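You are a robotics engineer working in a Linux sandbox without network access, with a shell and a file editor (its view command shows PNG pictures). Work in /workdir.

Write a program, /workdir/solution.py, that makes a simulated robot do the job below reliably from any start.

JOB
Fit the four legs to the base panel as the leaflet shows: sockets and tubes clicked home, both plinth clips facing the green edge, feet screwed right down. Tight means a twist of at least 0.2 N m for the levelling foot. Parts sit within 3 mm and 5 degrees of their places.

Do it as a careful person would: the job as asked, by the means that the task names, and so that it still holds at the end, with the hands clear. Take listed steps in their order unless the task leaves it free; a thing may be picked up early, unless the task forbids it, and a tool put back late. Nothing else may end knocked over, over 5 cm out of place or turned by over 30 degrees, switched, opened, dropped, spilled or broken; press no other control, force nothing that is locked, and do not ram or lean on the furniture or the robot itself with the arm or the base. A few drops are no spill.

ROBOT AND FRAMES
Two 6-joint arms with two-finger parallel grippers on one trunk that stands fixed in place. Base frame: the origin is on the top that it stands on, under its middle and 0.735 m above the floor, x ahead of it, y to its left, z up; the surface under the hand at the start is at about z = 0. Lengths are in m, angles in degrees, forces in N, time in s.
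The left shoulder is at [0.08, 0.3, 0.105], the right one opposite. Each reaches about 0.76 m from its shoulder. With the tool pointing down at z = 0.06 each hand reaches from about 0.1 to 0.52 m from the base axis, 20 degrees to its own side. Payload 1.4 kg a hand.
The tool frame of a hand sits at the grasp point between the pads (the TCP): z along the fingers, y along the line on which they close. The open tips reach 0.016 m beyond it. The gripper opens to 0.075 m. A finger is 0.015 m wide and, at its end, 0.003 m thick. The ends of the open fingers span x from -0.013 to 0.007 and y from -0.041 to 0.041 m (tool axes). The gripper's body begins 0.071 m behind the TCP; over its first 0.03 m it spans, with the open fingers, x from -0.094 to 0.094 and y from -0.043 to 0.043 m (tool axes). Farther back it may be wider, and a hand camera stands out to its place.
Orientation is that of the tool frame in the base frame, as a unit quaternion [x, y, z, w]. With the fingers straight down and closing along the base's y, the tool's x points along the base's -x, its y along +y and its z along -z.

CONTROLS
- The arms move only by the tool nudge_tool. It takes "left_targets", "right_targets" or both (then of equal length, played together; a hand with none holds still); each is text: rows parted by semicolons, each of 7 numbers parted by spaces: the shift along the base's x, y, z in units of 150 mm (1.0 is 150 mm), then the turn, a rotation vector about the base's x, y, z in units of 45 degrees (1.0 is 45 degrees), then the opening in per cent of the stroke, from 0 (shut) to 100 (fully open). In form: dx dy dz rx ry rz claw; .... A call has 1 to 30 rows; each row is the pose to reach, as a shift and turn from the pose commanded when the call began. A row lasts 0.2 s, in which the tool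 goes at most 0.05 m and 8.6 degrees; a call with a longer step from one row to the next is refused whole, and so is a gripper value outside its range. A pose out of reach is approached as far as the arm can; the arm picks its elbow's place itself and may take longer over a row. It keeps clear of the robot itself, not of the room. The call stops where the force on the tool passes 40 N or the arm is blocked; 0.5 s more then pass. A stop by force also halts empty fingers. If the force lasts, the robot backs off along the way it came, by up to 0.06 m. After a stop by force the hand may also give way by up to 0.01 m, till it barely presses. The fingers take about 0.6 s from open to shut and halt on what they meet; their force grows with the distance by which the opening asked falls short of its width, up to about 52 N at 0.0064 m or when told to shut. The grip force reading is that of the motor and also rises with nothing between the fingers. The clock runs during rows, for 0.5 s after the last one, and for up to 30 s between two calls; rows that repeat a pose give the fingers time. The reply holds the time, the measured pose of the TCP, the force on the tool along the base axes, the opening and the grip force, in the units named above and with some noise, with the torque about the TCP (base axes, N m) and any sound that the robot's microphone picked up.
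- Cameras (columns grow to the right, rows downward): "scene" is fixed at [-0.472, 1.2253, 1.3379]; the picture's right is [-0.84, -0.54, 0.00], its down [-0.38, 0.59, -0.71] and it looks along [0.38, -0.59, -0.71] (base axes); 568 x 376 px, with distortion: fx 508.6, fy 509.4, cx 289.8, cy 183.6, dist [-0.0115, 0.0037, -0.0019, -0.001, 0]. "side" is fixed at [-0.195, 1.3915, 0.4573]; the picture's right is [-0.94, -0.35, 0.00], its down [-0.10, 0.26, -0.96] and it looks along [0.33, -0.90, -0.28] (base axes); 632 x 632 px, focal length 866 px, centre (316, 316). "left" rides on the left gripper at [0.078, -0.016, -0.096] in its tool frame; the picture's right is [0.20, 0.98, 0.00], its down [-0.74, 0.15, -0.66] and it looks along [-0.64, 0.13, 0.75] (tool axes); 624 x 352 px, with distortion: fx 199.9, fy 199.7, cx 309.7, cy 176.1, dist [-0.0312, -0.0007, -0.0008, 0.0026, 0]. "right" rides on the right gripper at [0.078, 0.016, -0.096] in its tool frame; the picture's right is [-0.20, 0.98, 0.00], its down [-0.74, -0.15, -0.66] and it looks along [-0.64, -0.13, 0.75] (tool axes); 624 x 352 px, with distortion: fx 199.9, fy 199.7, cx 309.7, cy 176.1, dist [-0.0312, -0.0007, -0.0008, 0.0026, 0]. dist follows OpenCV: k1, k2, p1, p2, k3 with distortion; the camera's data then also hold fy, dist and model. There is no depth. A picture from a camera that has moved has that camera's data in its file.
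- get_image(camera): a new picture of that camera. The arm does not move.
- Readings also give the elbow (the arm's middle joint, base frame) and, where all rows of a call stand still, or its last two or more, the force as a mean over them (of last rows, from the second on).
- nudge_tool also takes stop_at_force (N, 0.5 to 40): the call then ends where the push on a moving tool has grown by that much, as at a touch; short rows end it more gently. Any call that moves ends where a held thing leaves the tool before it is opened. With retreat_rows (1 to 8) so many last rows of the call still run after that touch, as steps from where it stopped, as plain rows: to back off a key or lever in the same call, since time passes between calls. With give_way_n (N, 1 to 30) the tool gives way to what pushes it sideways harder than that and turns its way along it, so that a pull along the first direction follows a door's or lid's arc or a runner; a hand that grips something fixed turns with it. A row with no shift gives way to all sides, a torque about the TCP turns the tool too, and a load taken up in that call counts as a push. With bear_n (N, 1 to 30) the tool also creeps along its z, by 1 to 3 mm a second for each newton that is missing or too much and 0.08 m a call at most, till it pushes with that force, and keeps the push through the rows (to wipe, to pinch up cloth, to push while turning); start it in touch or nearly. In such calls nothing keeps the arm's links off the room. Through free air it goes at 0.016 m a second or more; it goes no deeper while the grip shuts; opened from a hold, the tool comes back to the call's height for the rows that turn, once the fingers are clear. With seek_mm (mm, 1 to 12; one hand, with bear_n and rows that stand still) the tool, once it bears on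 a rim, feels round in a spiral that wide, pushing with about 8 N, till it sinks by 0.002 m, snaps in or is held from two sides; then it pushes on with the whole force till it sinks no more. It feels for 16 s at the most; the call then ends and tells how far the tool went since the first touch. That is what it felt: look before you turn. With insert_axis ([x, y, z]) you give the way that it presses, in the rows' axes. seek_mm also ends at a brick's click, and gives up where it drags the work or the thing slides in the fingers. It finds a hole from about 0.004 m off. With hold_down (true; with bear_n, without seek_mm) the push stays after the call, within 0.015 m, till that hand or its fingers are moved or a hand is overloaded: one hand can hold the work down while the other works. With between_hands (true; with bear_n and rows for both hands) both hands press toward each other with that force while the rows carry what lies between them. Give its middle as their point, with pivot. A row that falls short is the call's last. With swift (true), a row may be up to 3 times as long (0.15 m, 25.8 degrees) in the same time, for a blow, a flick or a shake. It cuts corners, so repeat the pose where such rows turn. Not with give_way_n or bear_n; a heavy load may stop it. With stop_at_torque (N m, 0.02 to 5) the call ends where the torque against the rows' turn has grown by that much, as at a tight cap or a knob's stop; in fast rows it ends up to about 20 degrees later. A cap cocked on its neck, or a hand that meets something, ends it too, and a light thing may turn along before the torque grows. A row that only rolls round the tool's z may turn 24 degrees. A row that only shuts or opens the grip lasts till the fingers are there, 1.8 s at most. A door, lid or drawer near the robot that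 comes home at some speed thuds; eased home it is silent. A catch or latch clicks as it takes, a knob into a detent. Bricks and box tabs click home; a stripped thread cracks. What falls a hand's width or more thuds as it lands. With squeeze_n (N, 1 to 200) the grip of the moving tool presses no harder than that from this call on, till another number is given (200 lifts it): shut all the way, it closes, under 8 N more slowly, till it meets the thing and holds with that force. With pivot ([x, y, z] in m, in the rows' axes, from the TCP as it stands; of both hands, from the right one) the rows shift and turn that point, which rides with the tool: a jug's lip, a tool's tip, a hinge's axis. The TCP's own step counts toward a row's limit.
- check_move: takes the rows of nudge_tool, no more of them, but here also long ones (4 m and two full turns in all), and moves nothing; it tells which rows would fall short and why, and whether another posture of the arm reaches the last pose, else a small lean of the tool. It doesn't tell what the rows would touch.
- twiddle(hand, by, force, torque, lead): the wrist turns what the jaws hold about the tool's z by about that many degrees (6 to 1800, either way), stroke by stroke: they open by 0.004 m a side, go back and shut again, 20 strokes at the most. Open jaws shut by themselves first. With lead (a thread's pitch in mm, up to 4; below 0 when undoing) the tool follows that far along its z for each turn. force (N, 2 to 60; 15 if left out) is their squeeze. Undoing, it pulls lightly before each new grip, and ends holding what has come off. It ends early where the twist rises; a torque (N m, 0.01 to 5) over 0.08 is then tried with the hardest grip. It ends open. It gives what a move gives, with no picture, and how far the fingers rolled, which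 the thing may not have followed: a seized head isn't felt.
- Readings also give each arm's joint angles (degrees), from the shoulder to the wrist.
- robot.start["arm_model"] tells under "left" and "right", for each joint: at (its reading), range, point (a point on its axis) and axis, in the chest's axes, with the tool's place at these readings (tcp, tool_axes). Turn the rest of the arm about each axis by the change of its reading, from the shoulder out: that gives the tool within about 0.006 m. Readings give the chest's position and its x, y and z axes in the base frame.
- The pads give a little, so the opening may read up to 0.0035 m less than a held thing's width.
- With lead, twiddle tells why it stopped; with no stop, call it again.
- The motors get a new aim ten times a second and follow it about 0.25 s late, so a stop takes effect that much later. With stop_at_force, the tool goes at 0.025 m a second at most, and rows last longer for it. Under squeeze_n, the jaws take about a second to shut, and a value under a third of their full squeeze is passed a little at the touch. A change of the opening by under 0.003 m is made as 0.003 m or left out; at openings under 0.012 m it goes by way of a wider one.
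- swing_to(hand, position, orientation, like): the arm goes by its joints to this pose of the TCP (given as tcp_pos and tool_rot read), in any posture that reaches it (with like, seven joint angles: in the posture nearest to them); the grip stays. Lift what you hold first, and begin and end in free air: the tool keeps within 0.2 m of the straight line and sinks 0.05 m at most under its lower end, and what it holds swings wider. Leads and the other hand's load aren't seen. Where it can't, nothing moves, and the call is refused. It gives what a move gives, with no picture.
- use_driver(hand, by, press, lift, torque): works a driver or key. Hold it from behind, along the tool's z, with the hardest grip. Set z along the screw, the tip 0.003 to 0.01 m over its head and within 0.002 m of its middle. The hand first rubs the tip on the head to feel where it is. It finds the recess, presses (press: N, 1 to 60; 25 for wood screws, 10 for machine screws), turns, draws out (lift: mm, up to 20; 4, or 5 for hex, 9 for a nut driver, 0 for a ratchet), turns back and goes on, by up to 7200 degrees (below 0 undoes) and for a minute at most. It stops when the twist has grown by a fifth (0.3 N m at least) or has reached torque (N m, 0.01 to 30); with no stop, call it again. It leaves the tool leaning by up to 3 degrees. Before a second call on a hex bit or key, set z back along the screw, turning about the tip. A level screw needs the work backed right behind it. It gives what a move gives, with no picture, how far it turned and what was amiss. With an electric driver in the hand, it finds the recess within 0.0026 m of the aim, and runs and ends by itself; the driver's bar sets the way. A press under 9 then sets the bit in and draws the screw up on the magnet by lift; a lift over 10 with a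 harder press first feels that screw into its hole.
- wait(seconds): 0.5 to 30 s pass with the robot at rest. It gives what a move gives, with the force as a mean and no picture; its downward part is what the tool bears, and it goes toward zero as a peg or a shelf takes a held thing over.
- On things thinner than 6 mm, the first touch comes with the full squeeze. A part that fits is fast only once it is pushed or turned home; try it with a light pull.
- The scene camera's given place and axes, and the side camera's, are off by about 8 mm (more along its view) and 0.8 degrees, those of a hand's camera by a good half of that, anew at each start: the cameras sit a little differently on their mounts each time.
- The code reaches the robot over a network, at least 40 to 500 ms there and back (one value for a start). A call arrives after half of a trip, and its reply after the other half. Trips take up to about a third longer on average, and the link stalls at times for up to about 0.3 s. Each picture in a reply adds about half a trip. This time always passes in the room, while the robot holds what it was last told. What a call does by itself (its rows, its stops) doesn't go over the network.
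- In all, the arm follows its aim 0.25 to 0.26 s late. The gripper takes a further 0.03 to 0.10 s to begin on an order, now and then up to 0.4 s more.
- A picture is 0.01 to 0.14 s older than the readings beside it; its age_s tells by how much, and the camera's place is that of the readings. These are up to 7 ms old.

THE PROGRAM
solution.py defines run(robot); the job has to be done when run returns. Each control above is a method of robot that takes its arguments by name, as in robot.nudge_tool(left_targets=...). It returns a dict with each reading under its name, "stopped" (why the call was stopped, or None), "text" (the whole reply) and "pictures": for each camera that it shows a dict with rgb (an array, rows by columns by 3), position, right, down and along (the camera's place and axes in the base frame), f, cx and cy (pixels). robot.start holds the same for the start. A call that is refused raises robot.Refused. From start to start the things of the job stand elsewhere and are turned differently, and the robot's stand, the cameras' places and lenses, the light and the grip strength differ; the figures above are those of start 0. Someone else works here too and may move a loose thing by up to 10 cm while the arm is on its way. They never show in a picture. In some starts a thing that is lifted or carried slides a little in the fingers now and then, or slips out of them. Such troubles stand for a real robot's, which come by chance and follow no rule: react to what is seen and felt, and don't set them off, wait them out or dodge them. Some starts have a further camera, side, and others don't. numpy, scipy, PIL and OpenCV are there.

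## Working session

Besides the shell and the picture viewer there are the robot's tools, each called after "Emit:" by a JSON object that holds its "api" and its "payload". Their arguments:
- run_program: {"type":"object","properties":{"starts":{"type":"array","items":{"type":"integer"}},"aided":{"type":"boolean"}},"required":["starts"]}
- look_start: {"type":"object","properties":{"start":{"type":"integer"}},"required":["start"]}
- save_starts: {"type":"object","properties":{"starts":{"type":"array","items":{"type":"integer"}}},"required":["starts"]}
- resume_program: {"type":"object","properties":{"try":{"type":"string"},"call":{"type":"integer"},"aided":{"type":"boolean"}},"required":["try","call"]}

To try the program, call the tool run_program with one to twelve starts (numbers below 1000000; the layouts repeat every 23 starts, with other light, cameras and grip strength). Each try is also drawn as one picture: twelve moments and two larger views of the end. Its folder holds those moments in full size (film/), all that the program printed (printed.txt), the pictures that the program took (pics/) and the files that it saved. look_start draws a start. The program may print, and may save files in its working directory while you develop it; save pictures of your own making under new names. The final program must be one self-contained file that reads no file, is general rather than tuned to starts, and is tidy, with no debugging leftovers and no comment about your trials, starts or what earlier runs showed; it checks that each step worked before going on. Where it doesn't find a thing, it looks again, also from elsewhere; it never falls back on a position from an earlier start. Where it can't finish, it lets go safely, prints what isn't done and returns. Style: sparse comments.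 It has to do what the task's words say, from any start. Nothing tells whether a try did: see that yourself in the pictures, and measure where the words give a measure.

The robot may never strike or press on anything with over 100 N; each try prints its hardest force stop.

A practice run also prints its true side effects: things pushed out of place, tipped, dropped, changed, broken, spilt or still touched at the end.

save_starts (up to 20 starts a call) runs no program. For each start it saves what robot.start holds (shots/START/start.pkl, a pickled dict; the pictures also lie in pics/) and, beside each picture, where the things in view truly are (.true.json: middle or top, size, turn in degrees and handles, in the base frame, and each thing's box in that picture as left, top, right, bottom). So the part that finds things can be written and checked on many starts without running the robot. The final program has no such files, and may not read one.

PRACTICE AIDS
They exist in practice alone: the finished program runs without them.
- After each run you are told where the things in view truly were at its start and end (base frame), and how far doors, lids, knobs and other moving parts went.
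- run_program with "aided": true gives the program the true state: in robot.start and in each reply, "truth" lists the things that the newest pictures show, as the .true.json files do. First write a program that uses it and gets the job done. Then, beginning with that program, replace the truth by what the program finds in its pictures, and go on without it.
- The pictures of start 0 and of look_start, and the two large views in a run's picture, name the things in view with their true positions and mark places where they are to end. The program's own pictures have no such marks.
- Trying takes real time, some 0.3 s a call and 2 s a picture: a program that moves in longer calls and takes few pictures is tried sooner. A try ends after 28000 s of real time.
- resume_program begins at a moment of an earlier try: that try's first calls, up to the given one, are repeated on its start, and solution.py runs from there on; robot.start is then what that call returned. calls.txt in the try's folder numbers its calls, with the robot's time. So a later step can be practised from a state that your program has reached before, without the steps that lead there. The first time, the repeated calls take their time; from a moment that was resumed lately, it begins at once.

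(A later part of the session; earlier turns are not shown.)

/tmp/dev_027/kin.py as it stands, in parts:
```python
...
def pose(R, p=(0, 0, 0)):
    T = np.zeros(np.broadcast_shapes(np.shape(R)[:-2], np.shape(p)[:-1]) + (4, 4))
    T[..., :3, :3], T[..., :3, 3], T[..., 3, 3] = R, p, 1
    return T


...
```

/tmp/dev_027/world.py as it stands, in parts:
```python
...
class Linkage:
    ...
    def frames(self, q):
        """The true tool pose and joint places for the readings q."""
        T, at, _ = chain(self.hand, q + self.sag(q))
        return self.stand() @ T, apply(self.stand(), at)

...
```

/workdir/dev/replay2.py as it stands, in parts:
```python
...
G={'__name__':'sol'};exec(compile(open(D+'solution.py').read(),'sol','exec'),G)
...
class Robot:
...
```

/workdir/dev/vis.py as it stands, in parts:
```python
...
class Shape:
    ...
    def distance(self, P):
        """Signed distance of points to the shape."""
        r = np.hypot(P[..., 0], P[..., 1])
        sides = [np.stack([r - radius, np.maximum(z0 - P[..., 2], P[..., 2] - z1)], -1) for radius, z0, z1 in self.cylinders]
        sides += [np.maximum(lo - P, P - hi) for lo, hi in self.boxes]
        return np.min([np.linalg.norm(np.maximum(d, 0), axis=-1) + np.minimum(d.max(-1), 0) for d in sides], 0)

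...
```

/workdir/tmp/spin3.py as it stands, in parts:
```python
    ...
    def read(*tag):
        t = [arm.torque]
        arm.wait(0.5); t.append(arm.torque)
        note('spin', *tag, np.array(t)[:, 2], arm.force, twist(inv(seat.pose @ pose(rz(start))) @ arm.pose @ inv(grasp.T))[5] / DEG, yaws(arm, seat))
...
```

```bash
cd /workdir/dev; cat room.py; grep checkpoint ../runs/027_start101/notes.txt | tr '\n' ' '; awk '{n=substr($2,2)+0} n>=435 && n<=560' ../runs/027_start101/notes.txt | grep "reach\|deliver\|said\|push\|left " | cut -c1-120; grep -h "leant" ../runs/02[2-7]_*/notes.txt | cut -c1-120 | head -20; grep -l "leant" ../runs/02[2-7]_*/notes.txt
```

```text
# Keeping clear

LEAFLET = Shape(boxes=[([0, -0.205, -0.02], [0.025, 0.215, 0.305]), ([0, -0.14, -0.02], [0.1, 0.15, 0.26]), ([0, -1.0, -0.02], [0.1, -0.54, 0.33])])
LEAFLET_ON_PANEL = pose(ry(20 * DEG), [0.162, 0, -PANEL_TOP])
SURROUNDINGS = Shape(boxes=[([0.37, -2, -0.1], [1, 2, 0.22]), ([-0.2, -1.2, -0.1], [0.16, -0.64, 0.05]),
                            ([-0.3, 0.8, -0.1], [0.4, 1.3, 0.3]), ([0.09, 0.72, -0.1], [0.4, 1.3, 0.3])])
PARKED = np.array([95, -15, 100, 80, 0, 0]) * DEG


def mirrored(arm, q):
    return q * np.array([-1, 1, 1, 1, -1, -1]) ** (arm.hand == 'right')


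def parked(arm):
    return np.abs(arm.q - mirrored(arm, PARKED)).max() < 10 * DEG


def part_balls(kind):
    shape = SHAPES[kind]
    P = [r * ring(10) + z * EZ for r, z0, z1 in shape.cylinders for z in np.linspace(z0, z1, 2 + int((z1 - z0) / 0.025))]
    P += [np.array(np.meshgrid(*box.T)).reshape(3, -1).T for box in shape.boxes]
    return np.c_[np.vstack(P), np.zeros(len(np.vstack(P)))]


class Room:
    def __init__(self, arms):
        self.arms, self.panel, self.parts, self.floor = arms, None, [], 0.11
        arms[0].other, arms[1].other = arms[::-1]
        self.litter = np.ones(GRID.shape[:2], np.float32)

    def on_panel(self, grid):
        return np.moveaxis((grid - self.panel.T[:2, 3]) @ self.panel.T[:2, :2], -1, 0)

    def table(self, inset=0.0):
        """The cells round the panel where loose parts may lie."""
        u, v = self.on_panel(GRID)
        inside = (u < 0.35 - inset) & (np.abs(v) < 0.6 - 2 * inset) & (GRID[..., 0] > 0.02 + 2 * inset)
        return inside & ~((u > 0.14 - inset) & (np.abs(v) < 0.2 + inset)) & (np.maximum(np.abs(u), np.abs(v)) > 0.145 + inset)

    def clearance(self, arm, Q, opening, load=None, skip=(), resting=False):
        """Least distance of the hand and forearm from anything for each row of joints; load is (kind, pose in the hand).

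        A resting hand may come close to the table, and the other arm is taken as parked."""
        T, at = arm.frames(np.asarray(Q))
        balls = hand_balls(arm.hand, opening)
        if load:
            carried = part_balls(load[0])
            balls = np.vstack([balls, np.c_[apply(load[1], carried[:, :3]), carried[:, 3]]])
        P = np.concatenate([link_balls(at)[:, 4:], apply(T, balls[:, :3])], 1)
        radius = np.r_[[0.04] * 6, balls[:, 3]]
        scale = np.where(radius == 0, 4.0 if resting else 1.0, 1.0)
        D = np.minimum(scale * (P[..., 2] - self.floor), np.hypot(self.litter[cell_of(P[..., :2])], scale * np.maximum(P[..., 2] - PANEL_TOP, 0)))
        things = [(MAST, np.eye(4)), (SHOULDER, shift(arm_base(arm.hand)))] if load else []
        if self.panel:
            things += [(SURROUNDINGS, self.panel.T), (LEAFLET, self.panel.T @ LEAFLET_ON_PANEL)]
        for shape, U in things:
            D = np.minimum(D, shape.distance(apply(inv(U), P)))
        for part in self.parts:
            if part not in skip and part is not arm.held:
                U = part.pose
                near = ((P - U[:3, 3]) ** 2).sum(2) < 0.13 ** 2
                D[near] = np.minimum(D[near], part.shape.distance(apply(inv(U), P[near])))
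        least = (D - radius).min(1)
        U, joints = arm.other.frames(mirrored(arm.other, PARKED) if resting else arm.other.q)
        centres = np.vstack([link_balls(joints), apply(U, np.array([[-0.04, 0, -0.11], [-0.03, 0, -0.04], [0.05, 0, -0.1], [0, 0, 0]]))])
        few = np.r_[np.arange(6, P.shape[1], 5), np.flatnonzero(radius > 0.02)]
        least = np.minimum(least, (np.linalg.norm(P[:, few, None] - centres, axis=3).min(2) - radius[few]).min(1) - 0.085)
        return np.minimum(least, elbow_room(arm.hand, np.asarray(Q)) - 0.004)

    def route(self, arm, goal, rng, start=None, opening=None, room=0.02):
        """Joint waypoints to the goal that keep clear of everything, or None."""
        start = arm.q if start is None else start
        load = arm.held and (arm.held.kind, arm.held.T)
        opening = max(arm.width, arm.opening) if opening is None else opening
        ends = self.clearance(arm, [start, goal], opening, load)

        def free(a, b):
            n = 2 + int(np.abs((b - a) * [0.5, 0.5, 0.45, 0.25, 0.2, 0.12]).sum() / 0.025)
            Q = np.linspace(a, b, n + 1)
            tcp = fk(arm.hand, Q)[:, :3, 3]
            need = np.min([c - 0.003 + 12 * room * np.linalg.norm(tcp - fk(arm.hand, q)[:3, 3], axis=1) for c, q in zip(ends, (start, goal))], 0)
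            return all((self.clearance(arm, Q[k], opening, load) > np.minimum(need[k], room)).all() for k in (slice(2, None, 4), slice(None)) if len(Q[k]))

        def lifted(q, by):
            return np.clip(q - by * np.array([0, 1, 0.3, -0.3, 0, 0]), LOW + 3 * DEG, HIGH - 3 * DEG)

        if free(start, goal):
            return [goal]
        for by in np.array([8, 16, 25, 36, 50]) * DEG:
            for path in ([lifted((start + goal) / 2, by)], [lifted(start, by)], [lifted(goal, by)], [lifted(start, by), lifted(goal, by)]):
                if all(free(a, b) for a, b in zip([start, *path], [*path, goal])):
                    return [*path, goal]
        trees = [[[start]], [[goal]]]
        for i in range(300):
            via = np.clip(lifted(start + rng.uniform(-0.1, 1.1) * (goal - start), rng.uniform(0, 45) * DEG) + rng.normal(0, 18 * DEG, 6),
                          LOW + 4 * DEG, HIGH - 4 * DEG)
            if self.clearance(arm, [via], opening, load)[0] < room:
                continue
            linked = []
            for tree in trees:
                near = [p for p in [tree[0], min(tree, key=lambda p: np.abs(p[-1] - via).sum())] if free(p[-1], via)]
                if near:
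                    tree.append(near[0] + [via])
                    linked.append(tree[-1])
            if len(linked) == 2:
                return linked[0][1:] + linked[1][-2::-1]
        return None
104 #61 checkpoint  182 #109 checkpoint  243 #147 checkpoint  312 #192 checkpoint  376 #234 checkpoint  483 #301 checkpoint  663 #410 checkpoint  886 #548 checkpoint  962 #597 checkpoint  1029 #644 checkpoint  1102 #693 checkpoint  1526 #902 checkpoint  1937 #1108 checkpoint  2299 #1281 checkpoint  2619 #1437 checkpoint  710 #435 reach left tube [0.354 0.06 0.035] tilt -45
719 #437 travel left [-25.1 4.7 112.2 36.5 38.8 58.9] 2
743 #452 deliver 0 2.729
743 #452 travel left [-36.3 27.3 84.6 73.3 38.6 -73.2] 2
826 #515 said ['the left forearm leant on something, up to 4 N']
826 #515 TROUBLE the left arm touched something
833 #521 travel left [-69.9 32.9 67.9 56.7 -5.6 -10.9] 3
843 #525 left True [-1.6 -0.2 1.2 0.6 -0.4] 0.001599
845 #526 reach right tube [0.269 -0.023 0.077] tilt 15
845 #526 travel left [95.0 -15.0 100.0 80.0 0.0 0.0] 2
871 #538 push 3 [-0.5 0.5 1.2 1.0 -0.3] [-0.8 -0.3 1.9] 0.0291
873 #539 push 12 [-0.1 1.1 0.4 0.7 -0.4] [-0.6 0.1 10.6] 0.0291
874 #540 push 17 [0.2 1.4 -0.3 0.6 -0.5] [-0.7 -0.3 15.1] 0.0291
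876 #541 push 22 [-0.0 1.5 -0.8 0.5 -0.6] [-1.0 -0.7 20.6] 0.0291
878 #542 said ['heard: snap']
878 #542 push 27 [1.6 3.8 -5.3 -0.0 -1.2] [-0.7 -0.7 24.4] 0.0291
886 #548 left True [-0.244 -0.283 -0.061 0.477 0.145] -140.2
886 #548 reach left tube [0.24 0.382 0.017] tilt 70
892 #549 travel left [16.5 12.9 107.7 75.8 -7.0 14.9] 1
1484 #1109 said ['the left forearm leant on something, up to 14 N']
1485 #1110 said ['the left forearm leant on something, up to 13 N']
1487 #1112 said ['the left forearm leant on something, up to 26 N', 'heard: pop']
1488 #1113 said ['the left forearm leant on something, up to 21 N']
1489 #1114 said ['the left forearm leant on something, up to 21 N']
1490 #1115 said ['the left forearm leant on something, up to 21 N']
1491 #1116 said ['the left forearm leant on something, up to 20 N']
1492 #1117 said ['the left forearm leant on something, up to 20 N']
1493 #1118 said ['the left forearm leant on something, up to 20 N']
1494 #1119 said ['the left forearm leant on something, up to 20 N']
1495 #1120 said ['the left forearm leant on something, up to 20 N']
1496 #1121 said ['the left forearm leant on something, up to 20 N']
1497 #1122 said ['the left forearm leant on something, up to 20 N']
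1498 #1123 said ['the left forearm leant on something, up to 19 N']
1500 #1124 said ['the left forearm leant on something, up to 20 N']
1501 #1125 said ['the left forearm leant on something, up to 20 N']
1502 #1127 said ['the left forearm leant on something, up to 20 N']
1503 #1128 said ['the left forearm leant on something, up to 20 N']
1504 #1129 said ['the left forearm leant on something, up to 20 N']
1505 #1130 said ['the left forearm leant on something, up to 20 N']
../runs/023_start21/notes.txt
../runs/027_start101/notes.txt
```

```bash
cd /workdir/dev; cat > t69.py <<'E'
src=open('/workdir/dev/replay2.py').read().split('out=[]')[0];exec(src)
np.set_printoptions(precision=3,suppress=True,linewidth=200)
def note(tag,*a):
    if tag=='TROUBLE' and R.i>510:
        arm=job.arms[0];print(arm.hand,arm.q/G['DEG'],arm.aim/G['DEG'])
        T,at=arm.frames(arm.q[None]);P=G['link_balls'](at)[0];print(P);print(at[0],T[0,:3,3])
        for p in job.parts:
            if p is not arm.held:
                d=p.shape.distance(G['apply'](G['inv'](p.pose),P))
                if d.min()<0.08: print(p.kind,p.pose[:3,3],d)
        print('leaflet',G['LEAFLET'].distance(G['apply'](G['inv'](job.panel.T@G['LEAFLET_ON_PANEL']),P)))
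        print('elbow',G['elbow_room']('left',arm.q[None]),G['elbow_room']('left',arm.aim[None]), 'other',arm.other.q/G['DEG'])
        U,j=arm.other.frames(arm.other.q);print(G['link_balls'](j))
        raise SystemExit
G['note']=note
R=Robot(410,530);job=G['thaw'](open(D+'state0410.pkl','rb').read(),R);G['Job']=lambda r: job
G['_run'](R)
E
OMP_NUM_THREADS=1 python3 t69.py 27_101; cat kin.py | sed -n 60,190p
```

```text
left [-37.311  38.814  79.195  76.487  37.902 -60.803] [-37.353  39.112  80.449  73.761  34.803 -61.278]
[[0.117 0.265 0.153]
 [0.15  0.24  0.204]
 [0.183 0.214 0.255]
 [0.216 0.189 0.307]
 [0.265 0.153 0.291]
 [0.314 0.117 0.275]
 [0.363 0.08  0.259]
 [0.412 0.044 0.243]
 [0.394 0.059 0.173]
 [0.438 0.026 0.155]]
[[0.068 0.302 0.101]
 [0.084 0.29  0.101]
 [0.216 0.189 0.307]
 [0.412 0.044 0.243]
 [0.394 0.059 0.173]
 [0.394 0.059 0.173]] [ 0.272 -0.02   0.08 ]
tube [ 0.448 -0.022  0.076] [0.424 0.389 0.363 0.348 0.288 0.23  0.175 0.129 0.093 0.042]
leaflet [0.43  0.417 0.404 0.391 0.339 0.288 0.236 0.185 0.178 0.13 ]
elbow [0.185] [0.19] other [-94.825 -14.812 100.175  79.992   0.12    0.195]
[[ 0.05  -0.307  0.168]
 [ 0.05  -0.291  0.233]
 [ 0.05  -0.275  0.297]
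 [ 0.051 -0.259  0.361]
 [ 0.047 -0.319  0.38 ]
 [ 0.043 -0.379  0.4  ]
 [ 0.04  -0.439  0.419]
 [ 0.036 -0.499  0.439]
 [ 0.036 -0.518  0.367]
 [ 0.032 -0.574  0.382]]
    """The pose for a small shift d[:3] and turn d[3:]."""
    return pose(cv2.Rodrigues(np.array(d[3:], float))[0], d[:3])


def twist(T):
    return np.r_[T[:3, 3], Rot.from_matrix(T[:3, :3]).as_rotvec()]


def adjoint(T):
    x, y, z = T[:3, 3]
    A = np.zeros((6, 6))
    A[:3, :3] = A[3:, 3:] = T[:3, :3]
    A[:3, 3:] = np.array([[0, -z, y], [z, 0, -x], [-y, x, 0]]) @ T[:3, :3]
    return A


def ring(n):
    a = (np.arange(n) + 0.5) * 2 * np.pi / n
    return np.stack([np.cos(a), np.sin(a), np.zeros(n)], 1)


def wrap(a):
    return (a + np.pi) % (2 * np.pi) - np.pi


# Arm kinematics: yaw, shoulder, elbow, wrist pitch, wrist side, roll

UPPER, FORE, FORE_SET, WRIST = 0.264, 0.25224, 13.76 * DEG, 0.074
TCP_IN_WRIST = np.array([0.044, 0.0, 0.1663])
SIGN = {'left': -1.0, 'right': 1.0}
LOW = np.array([-145, -88, 24, -88, -88, -118]) * DEG
HIGH = np.array([145, 118, 175, 88, 88, 118]) * DEG


def arm_base(hand):
    return np.array([0.06, -0.3 * SIGN[hand], 0.105])


def chain(hand, q):
    """Tool pose, and a point and the axis of each joint."""
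    q0, q1, q2, q3, q4, q5 = np.moveaxis(q, -1, 0)
    R1 = rz(q0)
    s = arm_base(hand) + 0.02 * R1[..., 0]
    e = s + UPPER * (R1 @ ry(q1))[..., 2]
    w = e + FORE * (R1 @ ry(q1 + q2 - FORE_SET))[..., 2]
    R4 = R1 @ ry(q1 + q2 + q3)
    c = w + WRIST * R4[..., 2]
    R = R4 @ rx(q4) @ rz(q5)
    y = R1[..., 1]
    return (pose(R, c + R @ TCP_IN_WRIST), np.stack([0 * s + arm_base(hand), s, e, w, c, c], -2),
            np.stack([R1[..., 2], y, y, y, R4[..., 0], R[..., 2]], -2))


def fk(hand, q):
    return chain(hand, q)[0]


def ik(hand, T):
    """Joint angles for tool poses; NaN where out of reach."""
    R = T[..., :3, :3]
    c = T[..., :3, 3] - R @ TCP_IN_WRIST - arm_base(hand)
    q0 = np.arctan2(c[..., 1], c[..., 0])
    M = rz(-q0) @ R
    pitch = np.arctan2(M[..., 0, 2], M[..., 2, 2]) % (2 * np.pi)
    r = np.hypot(c[..., 0], c[..., 1]) - 0.02 - WRIST * np.sin(pitch)
    z = c[..., 2] - WRIST * np.cos(pitch)
    k = (r * r + z * z - UPPER ** 2 - FORE ** 2) / (2 * UPPER * FORE)
    bend = np.arccos(np.where(np.abs(k) <= 1, k, np.nan))
    q1 = np.arctan2(r, z) - np.arctan2(FORE * np.sin(bend), UPPER + FORE * np.cos(bend))
    q2 = bend + FORE_SET
    return np.stack([q0, q1, q2, pitch - q1 - q2, -np.arcsin(np.clip(M[..., 1, 2], -1, 1)), np.arctan2(M[..., 1, 0], M[..., 1, 1])], -1)


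def margin(q):
    return np.nan_to_num(np.minimum(q - LOW, HIGH - q).min(-1), nan=-1.0)


def point_jacobian(hand, q, p):
    """How the point p of the hand shifts, and how the hand turns, with each joint."""
    _, at, axes = chain(hand, q)
    return np.r_[np.cross(axes, p - at).T, axes.T]


def read_joints(hand, a):
    s = SIGN[hand]
    return np.array([s * a[0], a[1], a[3], a[4], s * (a[5] - 90), s * a[6]]) * DEG


def tool_rot(azimuth, tilt):
    """Fingers down, leaning by tilt so that they point toward azimuth; the camera is behind them."""
    return rz(azimuth) @ ry(np.pi - tilt)


def weight_torque(T, at, axes):
    spots = [(1.2, at[..., 1:3, :].mean(-2), 2), (0.9, at[..., 2:4, :].mean(-2), 3), (0.45, at[..., 3:5, :].mean(-2), 4),
             (0.35, at[..., 4, :], 5), (0.6, (T @ [-0.035, 0, -0.11, 1])[..., :3], 6)]
    torque = np.zeros(at.shape[:-1])
    for mass, p, n in spots:
        arm = p[..., None, :] - at
        torque[..., :n] += 9.81 * mass * (axes[..., 1] * arm[..., 0] - axes[..., 0] * arm[..., 1])[..., :n]
    return torque


def camera_mount(hand):
    s = SIGN[hand]
    along, right = unit(np.array([-0.6423, -0.133 * s, 0.7549])), np.array([-0.2028 * s, 0.9792, 0])
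    right = unit(right - along * (along @ right))
    return pose(np.array([right, np.cross(along, right), along]).T, [0.0788, 0.0156 * s, -0.0961])


FINGER = [(0.016, -0.010, 0.005, 0.003), (0.008, -0.016, 0.006, 0.0045), (0.0, -0.023, 0.006, 0.006), (-0.012, -0.032, 0.006, 0.009),
          (-0.024, -0.043, 0.007, 0.015), (-0.036, -0.055, 0.007, 0.02), (-0.046, -0.09, 0.007, 0.024), (-0.06, -0.094, 0.007, 0.028)]


def finger_points(opening, side):
    """Points on one finger; FINGER lists slices as (z, x from, x to, thickness)."""
    return np.array([[x, side * (opening / 2 + y), z] for z, x0, x1, thick in FINGER
                     for x in np.linspace(x0, x1, 2 + int((x1 - x0) / 0.02)) for y in (0, thick)])


def rail_points(opening):
    w = max(0.045, opening / 2 + 0.028)
    return np.array([[x, y, z] for x in (-0.094, -0.06, -0.025, 0.008) for y in np.linspace(-w, w, 5) for z in (-0.056, -0.08)])


def hand_balls(hand, opening):
    """Balls (x, y, z, radius) in the tool frame that stand for the hand."""
    s = SIGN[hand]
    skin = np.vstack([finger_points(opening, -1), finger_points(opening, 1), rail_points(opening)])
    return np.vstack([np.c_[skin, np.zeros(len(skin))], [[-0.044, 0, z, 0.031] for z in (-0.1, -0.13, -0.16)],
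                      [[-0.078, 0, -0.092, 0.024], [0.084, 0.018 * s, -0.107, 0.02], [0.05, 0.012 * s, -0.11, 0.008], [0.02, 0.008 * s, -0.113, 0.008]]])
```

```bash
cd /workdir/dev && wc -l kin.py vis.py shapes.py world.py find.py arm.py room.py cell.py plan.py job.py debug.py build.py && cat room.py
```

```text
   190 kin.py
   183 vis.py
    50 shapes.py
   189 world.py
   207 find.py
   247 arm.py
   109 room.py
   228 cell.py
   133 plan.py
   568 job.py
   110 debug.py
    14 build.py
  2228 total


# Keeping clear

LEAFLET = Shape(boxes=[([0, -0.205, -0.02], [0.025, 0.215, 0.305]), ([0, -0.14, -0.02], [0.1, 0.15, 0.26]), ([0, -1.0, -0.02], [0.1, -0.54, 0.33])])
LEAFLET_ON_PANEL = pose(ry(20 * DEG), [0.162, 0, -PANEL_TOP])
SURROUNDINGS = Shape(boxes=[([0.37, -2, -0.1], [1, 2, 0.22]), ([-0.2, -1.2, -0.1], [0.16, -0.64, 0.05]),
                            ([-0.3, 0.8, -0.1], [0.4, 1.3, 0.3]), ([0.09, 0.72, -0.1], [0.4, 1.3, 0.3])])
PARKED = np.array([95, -15, 100, 80, 0, 0]) * DEG


def mirrored(arm, q):
    return q * np.array([-1, 1, 1, 1, -1, -1]) ** (arm.hand == 'right')


def parked(arm):
    return np.abs(arm.q - mirrored(arm, PARKED)).max() < 10 * DEG


def part_balls(kind):
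    shape = SHAPES[kind]
    P = [r * ring(10) + z * EZ for r, z0, z1 in shape.cylinders for z in np.linspace(z0, z1, 2 + int((z1 - z0) / 0.025))]
    P += [np.array(np.meshgrid(*box.T)).reshape(3, -1).T for box in shape.boxes]
    return np.c_[np.vstack(P), np.zeros(len(np.vstack(P)))]


class Room:
    def __init__(self, arms):
        self.arms, self.panel, self.parts, self.floor = arms, None, [], 0.11
        arms[0].other, arms[1].other = arms[::-1]
        self.litter = np.ones(GRID.shape[:2], np.float32)

    def on_panel(self, grid):
        return np.moveaxis((grid - self.panel.T[:2, 3]) @ self.panel.T[:2, :2], -1, 0)

    def table(self, inset=0.0):
        """The cells round the panel where loose parts may lie."""
        u, v = self.on_panel(GRID)
        inside = (u < 0.35 - inset) & (np.abs(v) < 0.6 - 2 * inset) & (GRID[..., 0] > 0.02 + 2 * inset)
        return inside & ~((u > 0.14 - inset) & (np.abs(v) < 0.2 + inset)) & (np.maximum(np.abs(u), np.abs(v)) > 0.145 + inset)

    def clearance(self, arm, Q, opening, load=None, skip=(), resting=False):
        """Least distance of the hand and forearm from anything for each row of joints; load is (kind, pose in the hand).

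        A resting hand may come close to the table, and the other arm is taken as parked."""
        T, at = arm.frames(np.asarray(Q))
        balls = hand_balls(arm.hand, opening)
        if load:
            carried = part_balls(load[0])
            balls = np.vstack([balls, np.c_[apply(load[1], carried[:, :3]), carried[:, 3]]])
        P = np.concatenate([link_balls(at)[:, 4:], apply(T, balls[:, :3])], 1)
        radius = np.r_[[0.04] * 6, balls[:, 3]]
        scale = np.where(radius == 0, 4.0 if resting else 1.0, 1.0)
        D = np.minimum(scale * (P[..., 2] - self.floor), np.hypot(self.litter[cell_of(P[..., :2])], scale * np.maximum(P[..., 2] - PANEL_TOP, 0)))
        things = [(MAST, np.eye(4)), (SHOULDER, shift(arm_base(arm.hand)))] if load else []
        if self.panel:
            things += [(SURROUNDINGS, self.panel.T), (LEAFLET, self.panel.T @ LEAFLET_ON_PANEL)]
        for shape, U in things:
            D = np.minimum(D, shape.distance(apply(inv(U), P)))
        for part in self.parts:
            if part not in skip and part is not arm.held:
                U = part.pose
                near = ((P - U[:3, 3]) ** 2).sum(2) < 0.13 ** 2
                D[near] = np.minimum(D[near], part.shape.distance(apply(inv(U), P[near])))
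        least = (D - radius).min(1)
        U, joints = arm.other.frames(mirrored(arm.other, PARKED) if resting else arm.other.q)
        centres = np.vstack([link_balls(joints), apply(U, np.array([[-0.04, 0, -0.11], [-0.03, 0, -0.04], [0.05, 0, -0.1], [0, 0, 0]]))])
        few = np.r_[np.arange(6, P.shape[1], 5), np.flatnonzero(radius > 0.02)]
        least = np.minimum(least, (np.linalg.norm(P[:, few, None] - centres, axis=3).min(2) - radius[few]).min(1) - 0.085)
        return np.minimum(least, elbow_room(arm.hand, np.asarray(Q)) - 0.004)

    def route(self, arm, goal, rng, start=None, opening=None, room=0.02):
        """Joint waypoints to the goal that keep clear of everything, or None."""
        start = arm.q if start is None else start
        load = arm.held and (arm.held.kind, arm.held.T)
        opening = max(arm.width, arm.opening) if opening is None else opening
        ends = self.clearance(arm, [start, goal], opening, load)

        def free(a, b):
            n = 2 + int(np.abs((b - a) * [0.5, 0.5, 0.45, 0.25, 0.2, 0.12]).sum() / 0.025)
            Q = np.linspace(a, b, n + 1)
            tcp = fk(arm.hand, Q)[:, :3, 3]
            need = np.min([c - 0.003 + 12 * room * np.linalg.norm(tcp - fk(arm.hand, q)[:3, 3], axis=1) for c, q in zip(ends, (start, goal))], 0)
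            return all((self.clearance(arm, Q[k], opening, load) > np.minimum(need[k], room)).all() for k in (slice(2, None, 4), slice(None)) if len(Q[k]))

        def lifted(q, by):
            return np.clip(q - by * np.array([0, 1, 0.3, -0.3, 0, 0]), LOW + 3 * DEG, HIGH - 3 * DEG)

        if free(start, goal):
            return [goal]
        for by in np.array([8, 16, 25, 36, 50]) * DEG:
            for path in ([lifted((start + goal) / 2, by)], [lifted(start, by)], [lifted(goal, by)], [lifted(start, by), lifted(goal, by)]):
                if all(free(a, b) for a, b in zip([start, *path], [*path, goal])):
                    return [*path, goal]
        trees = [[[start]], [[goal]]]
        for i in range(300):
            via = np.clip(lifted(start + rng.uniform(-0.1, 1.1) * (goal - start), rng.uniform(0, 45) * DEG) + rng.normal(0, 18 * DEG, 6),
                          LOW + 4 * DEG, HIGH - 4 * DEG)
            if self.clearance(arm, [via], opening, load)[0] < room:
                continue
            linked = []
            for tree in trees:
                near = [p for p in [tree[0], min(tree, key=lambda p: np.abs(p[-1] - via).sum())] if free(p[-1], via)]
                if near:
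                    tree.append(near[0] + [via])
                    linked.append(tree[-1])
            if len(linked) == 2:
                return linked[0][1:] + linked[1][-2::-1]
        return None
```

```bash
cd /workdir/dev && cat kin.py && cat build.py && cat t13.py
```

```text
import re

import cv2
import numpy as np
from scipy.optimize import linear_sum_assignment
from scipy.spatial.transform import Rotation as Rot

DEG = np.pi / 180
EX, EY, EZ = np.eye(3)


# Geometry

def spin(axis, a):
    R = np.zeros(np.shape(a) + (3, 3))
    i, j = (axis + 1) % 3, (axis + 2) % 3
    R[..., axis, axis] = 1
    R[..., i, i] = R[..., j, j] = np.cos(a)
    R[..., j, i], R[..., i, j] = np.sin(a), -np.sin(a)
    return R


def rx(a):
    return spin(0, a)


def ry(a):
    return spin(1, a)


def rz(a):
    return spin(2, a)


def pose(R, p=(0, 0, 0)):
    T = np.zeros(np.broadcast_shapes(np.shape(R)[:-2], np.shape(p)[:-1]) + (4, 4))
    T[..., :3, :3], T[..., :3, 3], T[..., 3, 3] = R, p, 1
    return T


def shift(p):
    return pose(np.eye(3), p)


def inv(T):
    return np.linalg.inv(T)


def apply(T, P):
    if T.ndim == 2:
        return P @ T[:3, :3].T + T[:3, 3]
    return P @ np.swapaxes(T[..., :3, :3], -1, -2) + T[..., None, :3, 3]


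def unit(v):
    return v / np.maximum(np.linalg.norm(v, axis=-1, keepdims=True), 1e-12)


def nudge(d):
    """The pose for a small shift d[:3] and turn d[3:]."""
    return pose(cv2.Rodrigues(np.array(d[3:], float))[0], d[:3])


def twist(T):
    return np.r_[T[:3, 3], Rot.from_matrix(T[:3, :3]).as_rotvec()]


def adjoint(T):
    x, y, z = T[:3, 3]
    A = np.zeros((6, 6))
    A[:3, :3] = A[3:, 3:] = T[:3, :3]
    A[:3, 3:] = np.array([[0, -z, y], [z, 0, -x], [-y, x, 0]]) @ T[:3, :3]
    return A


def ring(n):
    a = (np.arange(n) + 0.5) * 2 * np.pi / n
    return np.stack([np.cos(a), np.sin(a), np.zeros(n)], 1)


def wrap(a):
    return (a + np.pi) % (2 * np.pi) - np.pi


# Arm kinematics: yaw, shoulder, elbow, wrist pitch, wrist side, roll

UPPER, FORE, FORE_SET, WRIST = 0.264, 0.25224, 13.76 * DEG, 0.074
TCP_IN_WRIST = np.array([0.044, 0.0, 0.1663])
SIGN = {'left': -1.0, 'right': 1.0}
LOW = np.array([-145, -88, 24, -88, -88, -118]) * DEG
HIGH = np.array([145, 118, 175, 88, 88, 118]) * DEG


def arm_base(hand):
    return np.array([0.06, -0.3 * SIGN[hand], 0.105])


def chain(hand, q):
    """Tool pose, and a point and the axis of each joint."""
    q0, q1, q2, q3, q4, q5 = np.moveaxis(q, -1, 0)
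    R1 = rz(q0)
    s = arm_base(hand) + 0.02 * R1[..., 0]
    e = s + UPPER * (R1 @ ry(q1))[..., 2]
    w = e + FORE * (R1 @ ry(q1 + q2 - FORE_SET))[..., 2]
    R4 = R1 @ ry(q1 + q2 + q3)
    c = w + WRIST * R4[..., 2]
    R = R4 @ rx(q4) @ rz(q5)
    y = R1[..., 1]
    return (pose(R, c + R @ TCP_IN_WRIST), np.stack([0 * s + arm_base(hand), s, e, w, c, c], -2),
            np.stack([R1[..., 2], y, y, y, R4[..., 0], R[..., 2]], -2))


def fk(hand, q):
    return chain(hand, q)[0]


def ik(hand, T):
    """Joint angles for tool poses; NaN where out of reach."""
    R = T[..., :3, :3]
    c = T[..., :3, 3] - R @ TCP_IN_WRIST - arm_base(hand)
    q0 = np.arctan2(c[..., 1], c[..., 0])
    M = rz(-q0) @ R
    pitch = np.arctan2(M[..., 0, 2], M[..., 2, 2]) % (2 * np.pi)
    r = np.hypot(c[..., 0], c[..., 1]) - 0.02 - WRIST * np.sin(pitch)
    z = c[..., 2] - WRIST * np.cos(pitch)
    k = (r * r + z * z - UPPER ** 2 - FORE ** 2) / (2 * UPPER * FORE)
    bend = np.arccos(np.where(np.abs(k) <= 1, k, np.nan))
    q1 = np.arctan2(r, z) - np.arctan2(FORE * np.sin(bend), UPPER + FORE * np.cos(bend))
    q2 = bend + FORE_SET
    return np.stack([q0, q1, q2, pitch - q1 - q2, -np.arcsin(np.clip(M[..., 1, 2], -1, 1)), np.arctan2(M[..., 1, 0], M[..., 1, 1])], -1)


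def margin(q):
    return np.nan_to_num(np.minimum(q - LOW, HIGH - q).min(-1), nan=-1.0)


def point_jacobian(hand, q, p):
    """How the point p of the hand shifts, and how the hand turns, with each joint."""
    _, at, axes = chain(hand, q)
    return np.r_[np.cross(axes, p - at).T, axes.T]


def read_joints(hand, a):
    s = SIGN[hand]
    return np.array([s * a[0], a[1], a[3], a[4], s * (a[5] - 90), s * a[6]]) * DEG


def tool_rot(azimuth, tilt):
    """Fingers down, leaning by tilt so that they point toward azimuth; the camera is behind them."""
    return rz(azimuth) @ ry(np.pi - tilt)


def weight_torque(T, at, axes):
    spots = [(1.2, at[..., 1:3, :].mean(-2), 2), (0.9, at[..., 2:4, :].mean(-2), 3), (0.45, at[..., 3:5, :].mean(-2), 4),
             (0.35, at[..., 4, :], 5), (0.6, (T @ [-0.035, 0, -0.11, 1])[..., :3], 6)]
    torque = np.zeros(at.shape[:-1])
    for mass, p, n in spots:
        arm = p[..., None, :] - at
        torque[..., :n] += 9.81 * mass * (axes[..., 1] * arm[..., 0] - axes[..., 0] * arm[..., 1])[..., :n]
    return torque


def camera_mount(hand):
    s = SIGN[hand]
    along, right = unit(np.array([-0.6423, -0.133 * s, 0.7549])), np.array([-0.2028 * s, 0.9792, 0])
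    right = unit(right - along * (along @ right))
    return pose(np.array([right, np.cross(along, right), along]).T, [0.0788, 0.0156 * s, -0.0961])


FINGER = [(0.016, -0.010, 0.005, 0.003), (0.008, -0.016, 0.006, 0.0045), (0.0, -0.023, 0.006, 0.006), (-0.012, -0.032, 0.006, 0.009),
          (-0.024, -0.043, 0.007, 0.015), (-0.036, -0.055, 0.007, 0.02), (-0.046, -0.09, 0.007, 0.024), (-0.06, -0.094, 0.007, 0.028)]


def finger_points(opening, side):
    """Points on one finger; FINGER lists slices as (z, x from, x to, thickness)."""
    return np.array([[x, side * (opening / 2 + y), z] for z, x0, x1, thick in FINGER
                     for x in np.linspace(x0, x1, 2 + int((x1 - x0) / 0.02)) for y in (0, thick)])


def rail_points(opening):
    w = max(0.045, opening / 2 + 0.028)
    return np.array([[x, y, z] for x in (-0.094, -0.06, -0.025, 0.008) for y in np.linspace(-w, w, 5) for z in (-0.056, -0.08)])


def hand_balls(hand, opening):
    """Balls (x, y, z, radius) in the tool frame that stand for the hand."""
    s = SIGN[hand]
    skin = np.vstack([finger_points(opening, -1), finger_points(opening, 1), rail_points(opening)])
    return np.vstack([np.c_[skin, np.zeros(len(skin))], [[-0.044, 0, z, 0.031] for z in (-0.1, -0.13, -0.16)],
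                      [[-0.078, 0, -0.092, 0.024], [0.084, 0.018 * s, -0.107, 0.02], [0.05, 0.012 * s, -0.11, 0.008], [0.02, 0.008 * s, -0.113, 0.008]]])
import sys,re
mods='kin vis shapes world find arm room cell plan job'.split()
s=''.join(open('/workdir/dev/%s.py'%m).read() for m in mods)
if 'final' in sys.argv:
    s=''.join(l for l in s.splitlines(True) if not l.strip().startswith('note('))
else:
    s+=open('/workdir/dev/debug.py').read()
    for a in sys.argv[1:]:
        if a.endswith('.pkl'):
            import base64;s+='\nSTATE=%r\n'%base64.b64encode(open(a,'rb').read());continue
        s+='\n'+(open(a).read() if a.endswith('.py') else a)+'\n'
compile(s,'solution.py','exec')
open('/workdir/solution.py','w').write(s)
print(len(s.splitlines()),'lines')
from off import *
exec(open('debug.py').read().split('def note')[0]); exec('def freeze'+open('debug.py').read().split('def freeze')[1])
kind=sys.argv[1]
for s in (map(int,sys.argv[3].split(',')) if len(sys.argv)>3 else range(23)):
    job=scene(s,int(sys.argv[2]) if len(sys.argv)>2 else 0);out=''
    job.litter=cv2.distanceTransform((np.abs(job.on_panel(GRID)).max(0)>.155).astype(np.uint8),cv2.DIST_L2,5)*CELL
    order=list(COUNT)
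    job.parts=[p for p in job.parts if order.index(p.kind)>=order.index(kind)]
    holes=list(HOLES[kind])
    seats=[Seat(job.panel,kind,h) for h in holes]
    for k in order[:order.index(kind)]:
        for h in ([0,1] if k=='clip' else range(4)):
            p=job.add(k,Seat(job.panel,k,h).pose);p.attach(job.panel)
            if h in holes: seats[holes.index(h)].below.append(p)
    t0=time.time()
    while seats and any(p.kind==kind and p.parent is None for p in job.parts):
        p,a,g,c=job.choose(seats)
        if c>=NEVER: out+=' XXXX %s'%[p.T[:2,3] for p in job.parts if p.kind==kind and p.parent is None];break
        c=pick_costs(job,a,p,g).min();d=seat_costs(job,a,p,g,seats[0]).min()
        out+=' | %s%d %.0f+%s'%(a.hand[0],g.tilt,c,'%.0f'%d if job.rests is None or d<job.rests[1].min() else 'R%.0f'%job.rests[1].min())
        p.T=seats.pop(0).T;p.parent=job.panel
    print(s,out,'%.0fs'%(time.time()-t0))
```

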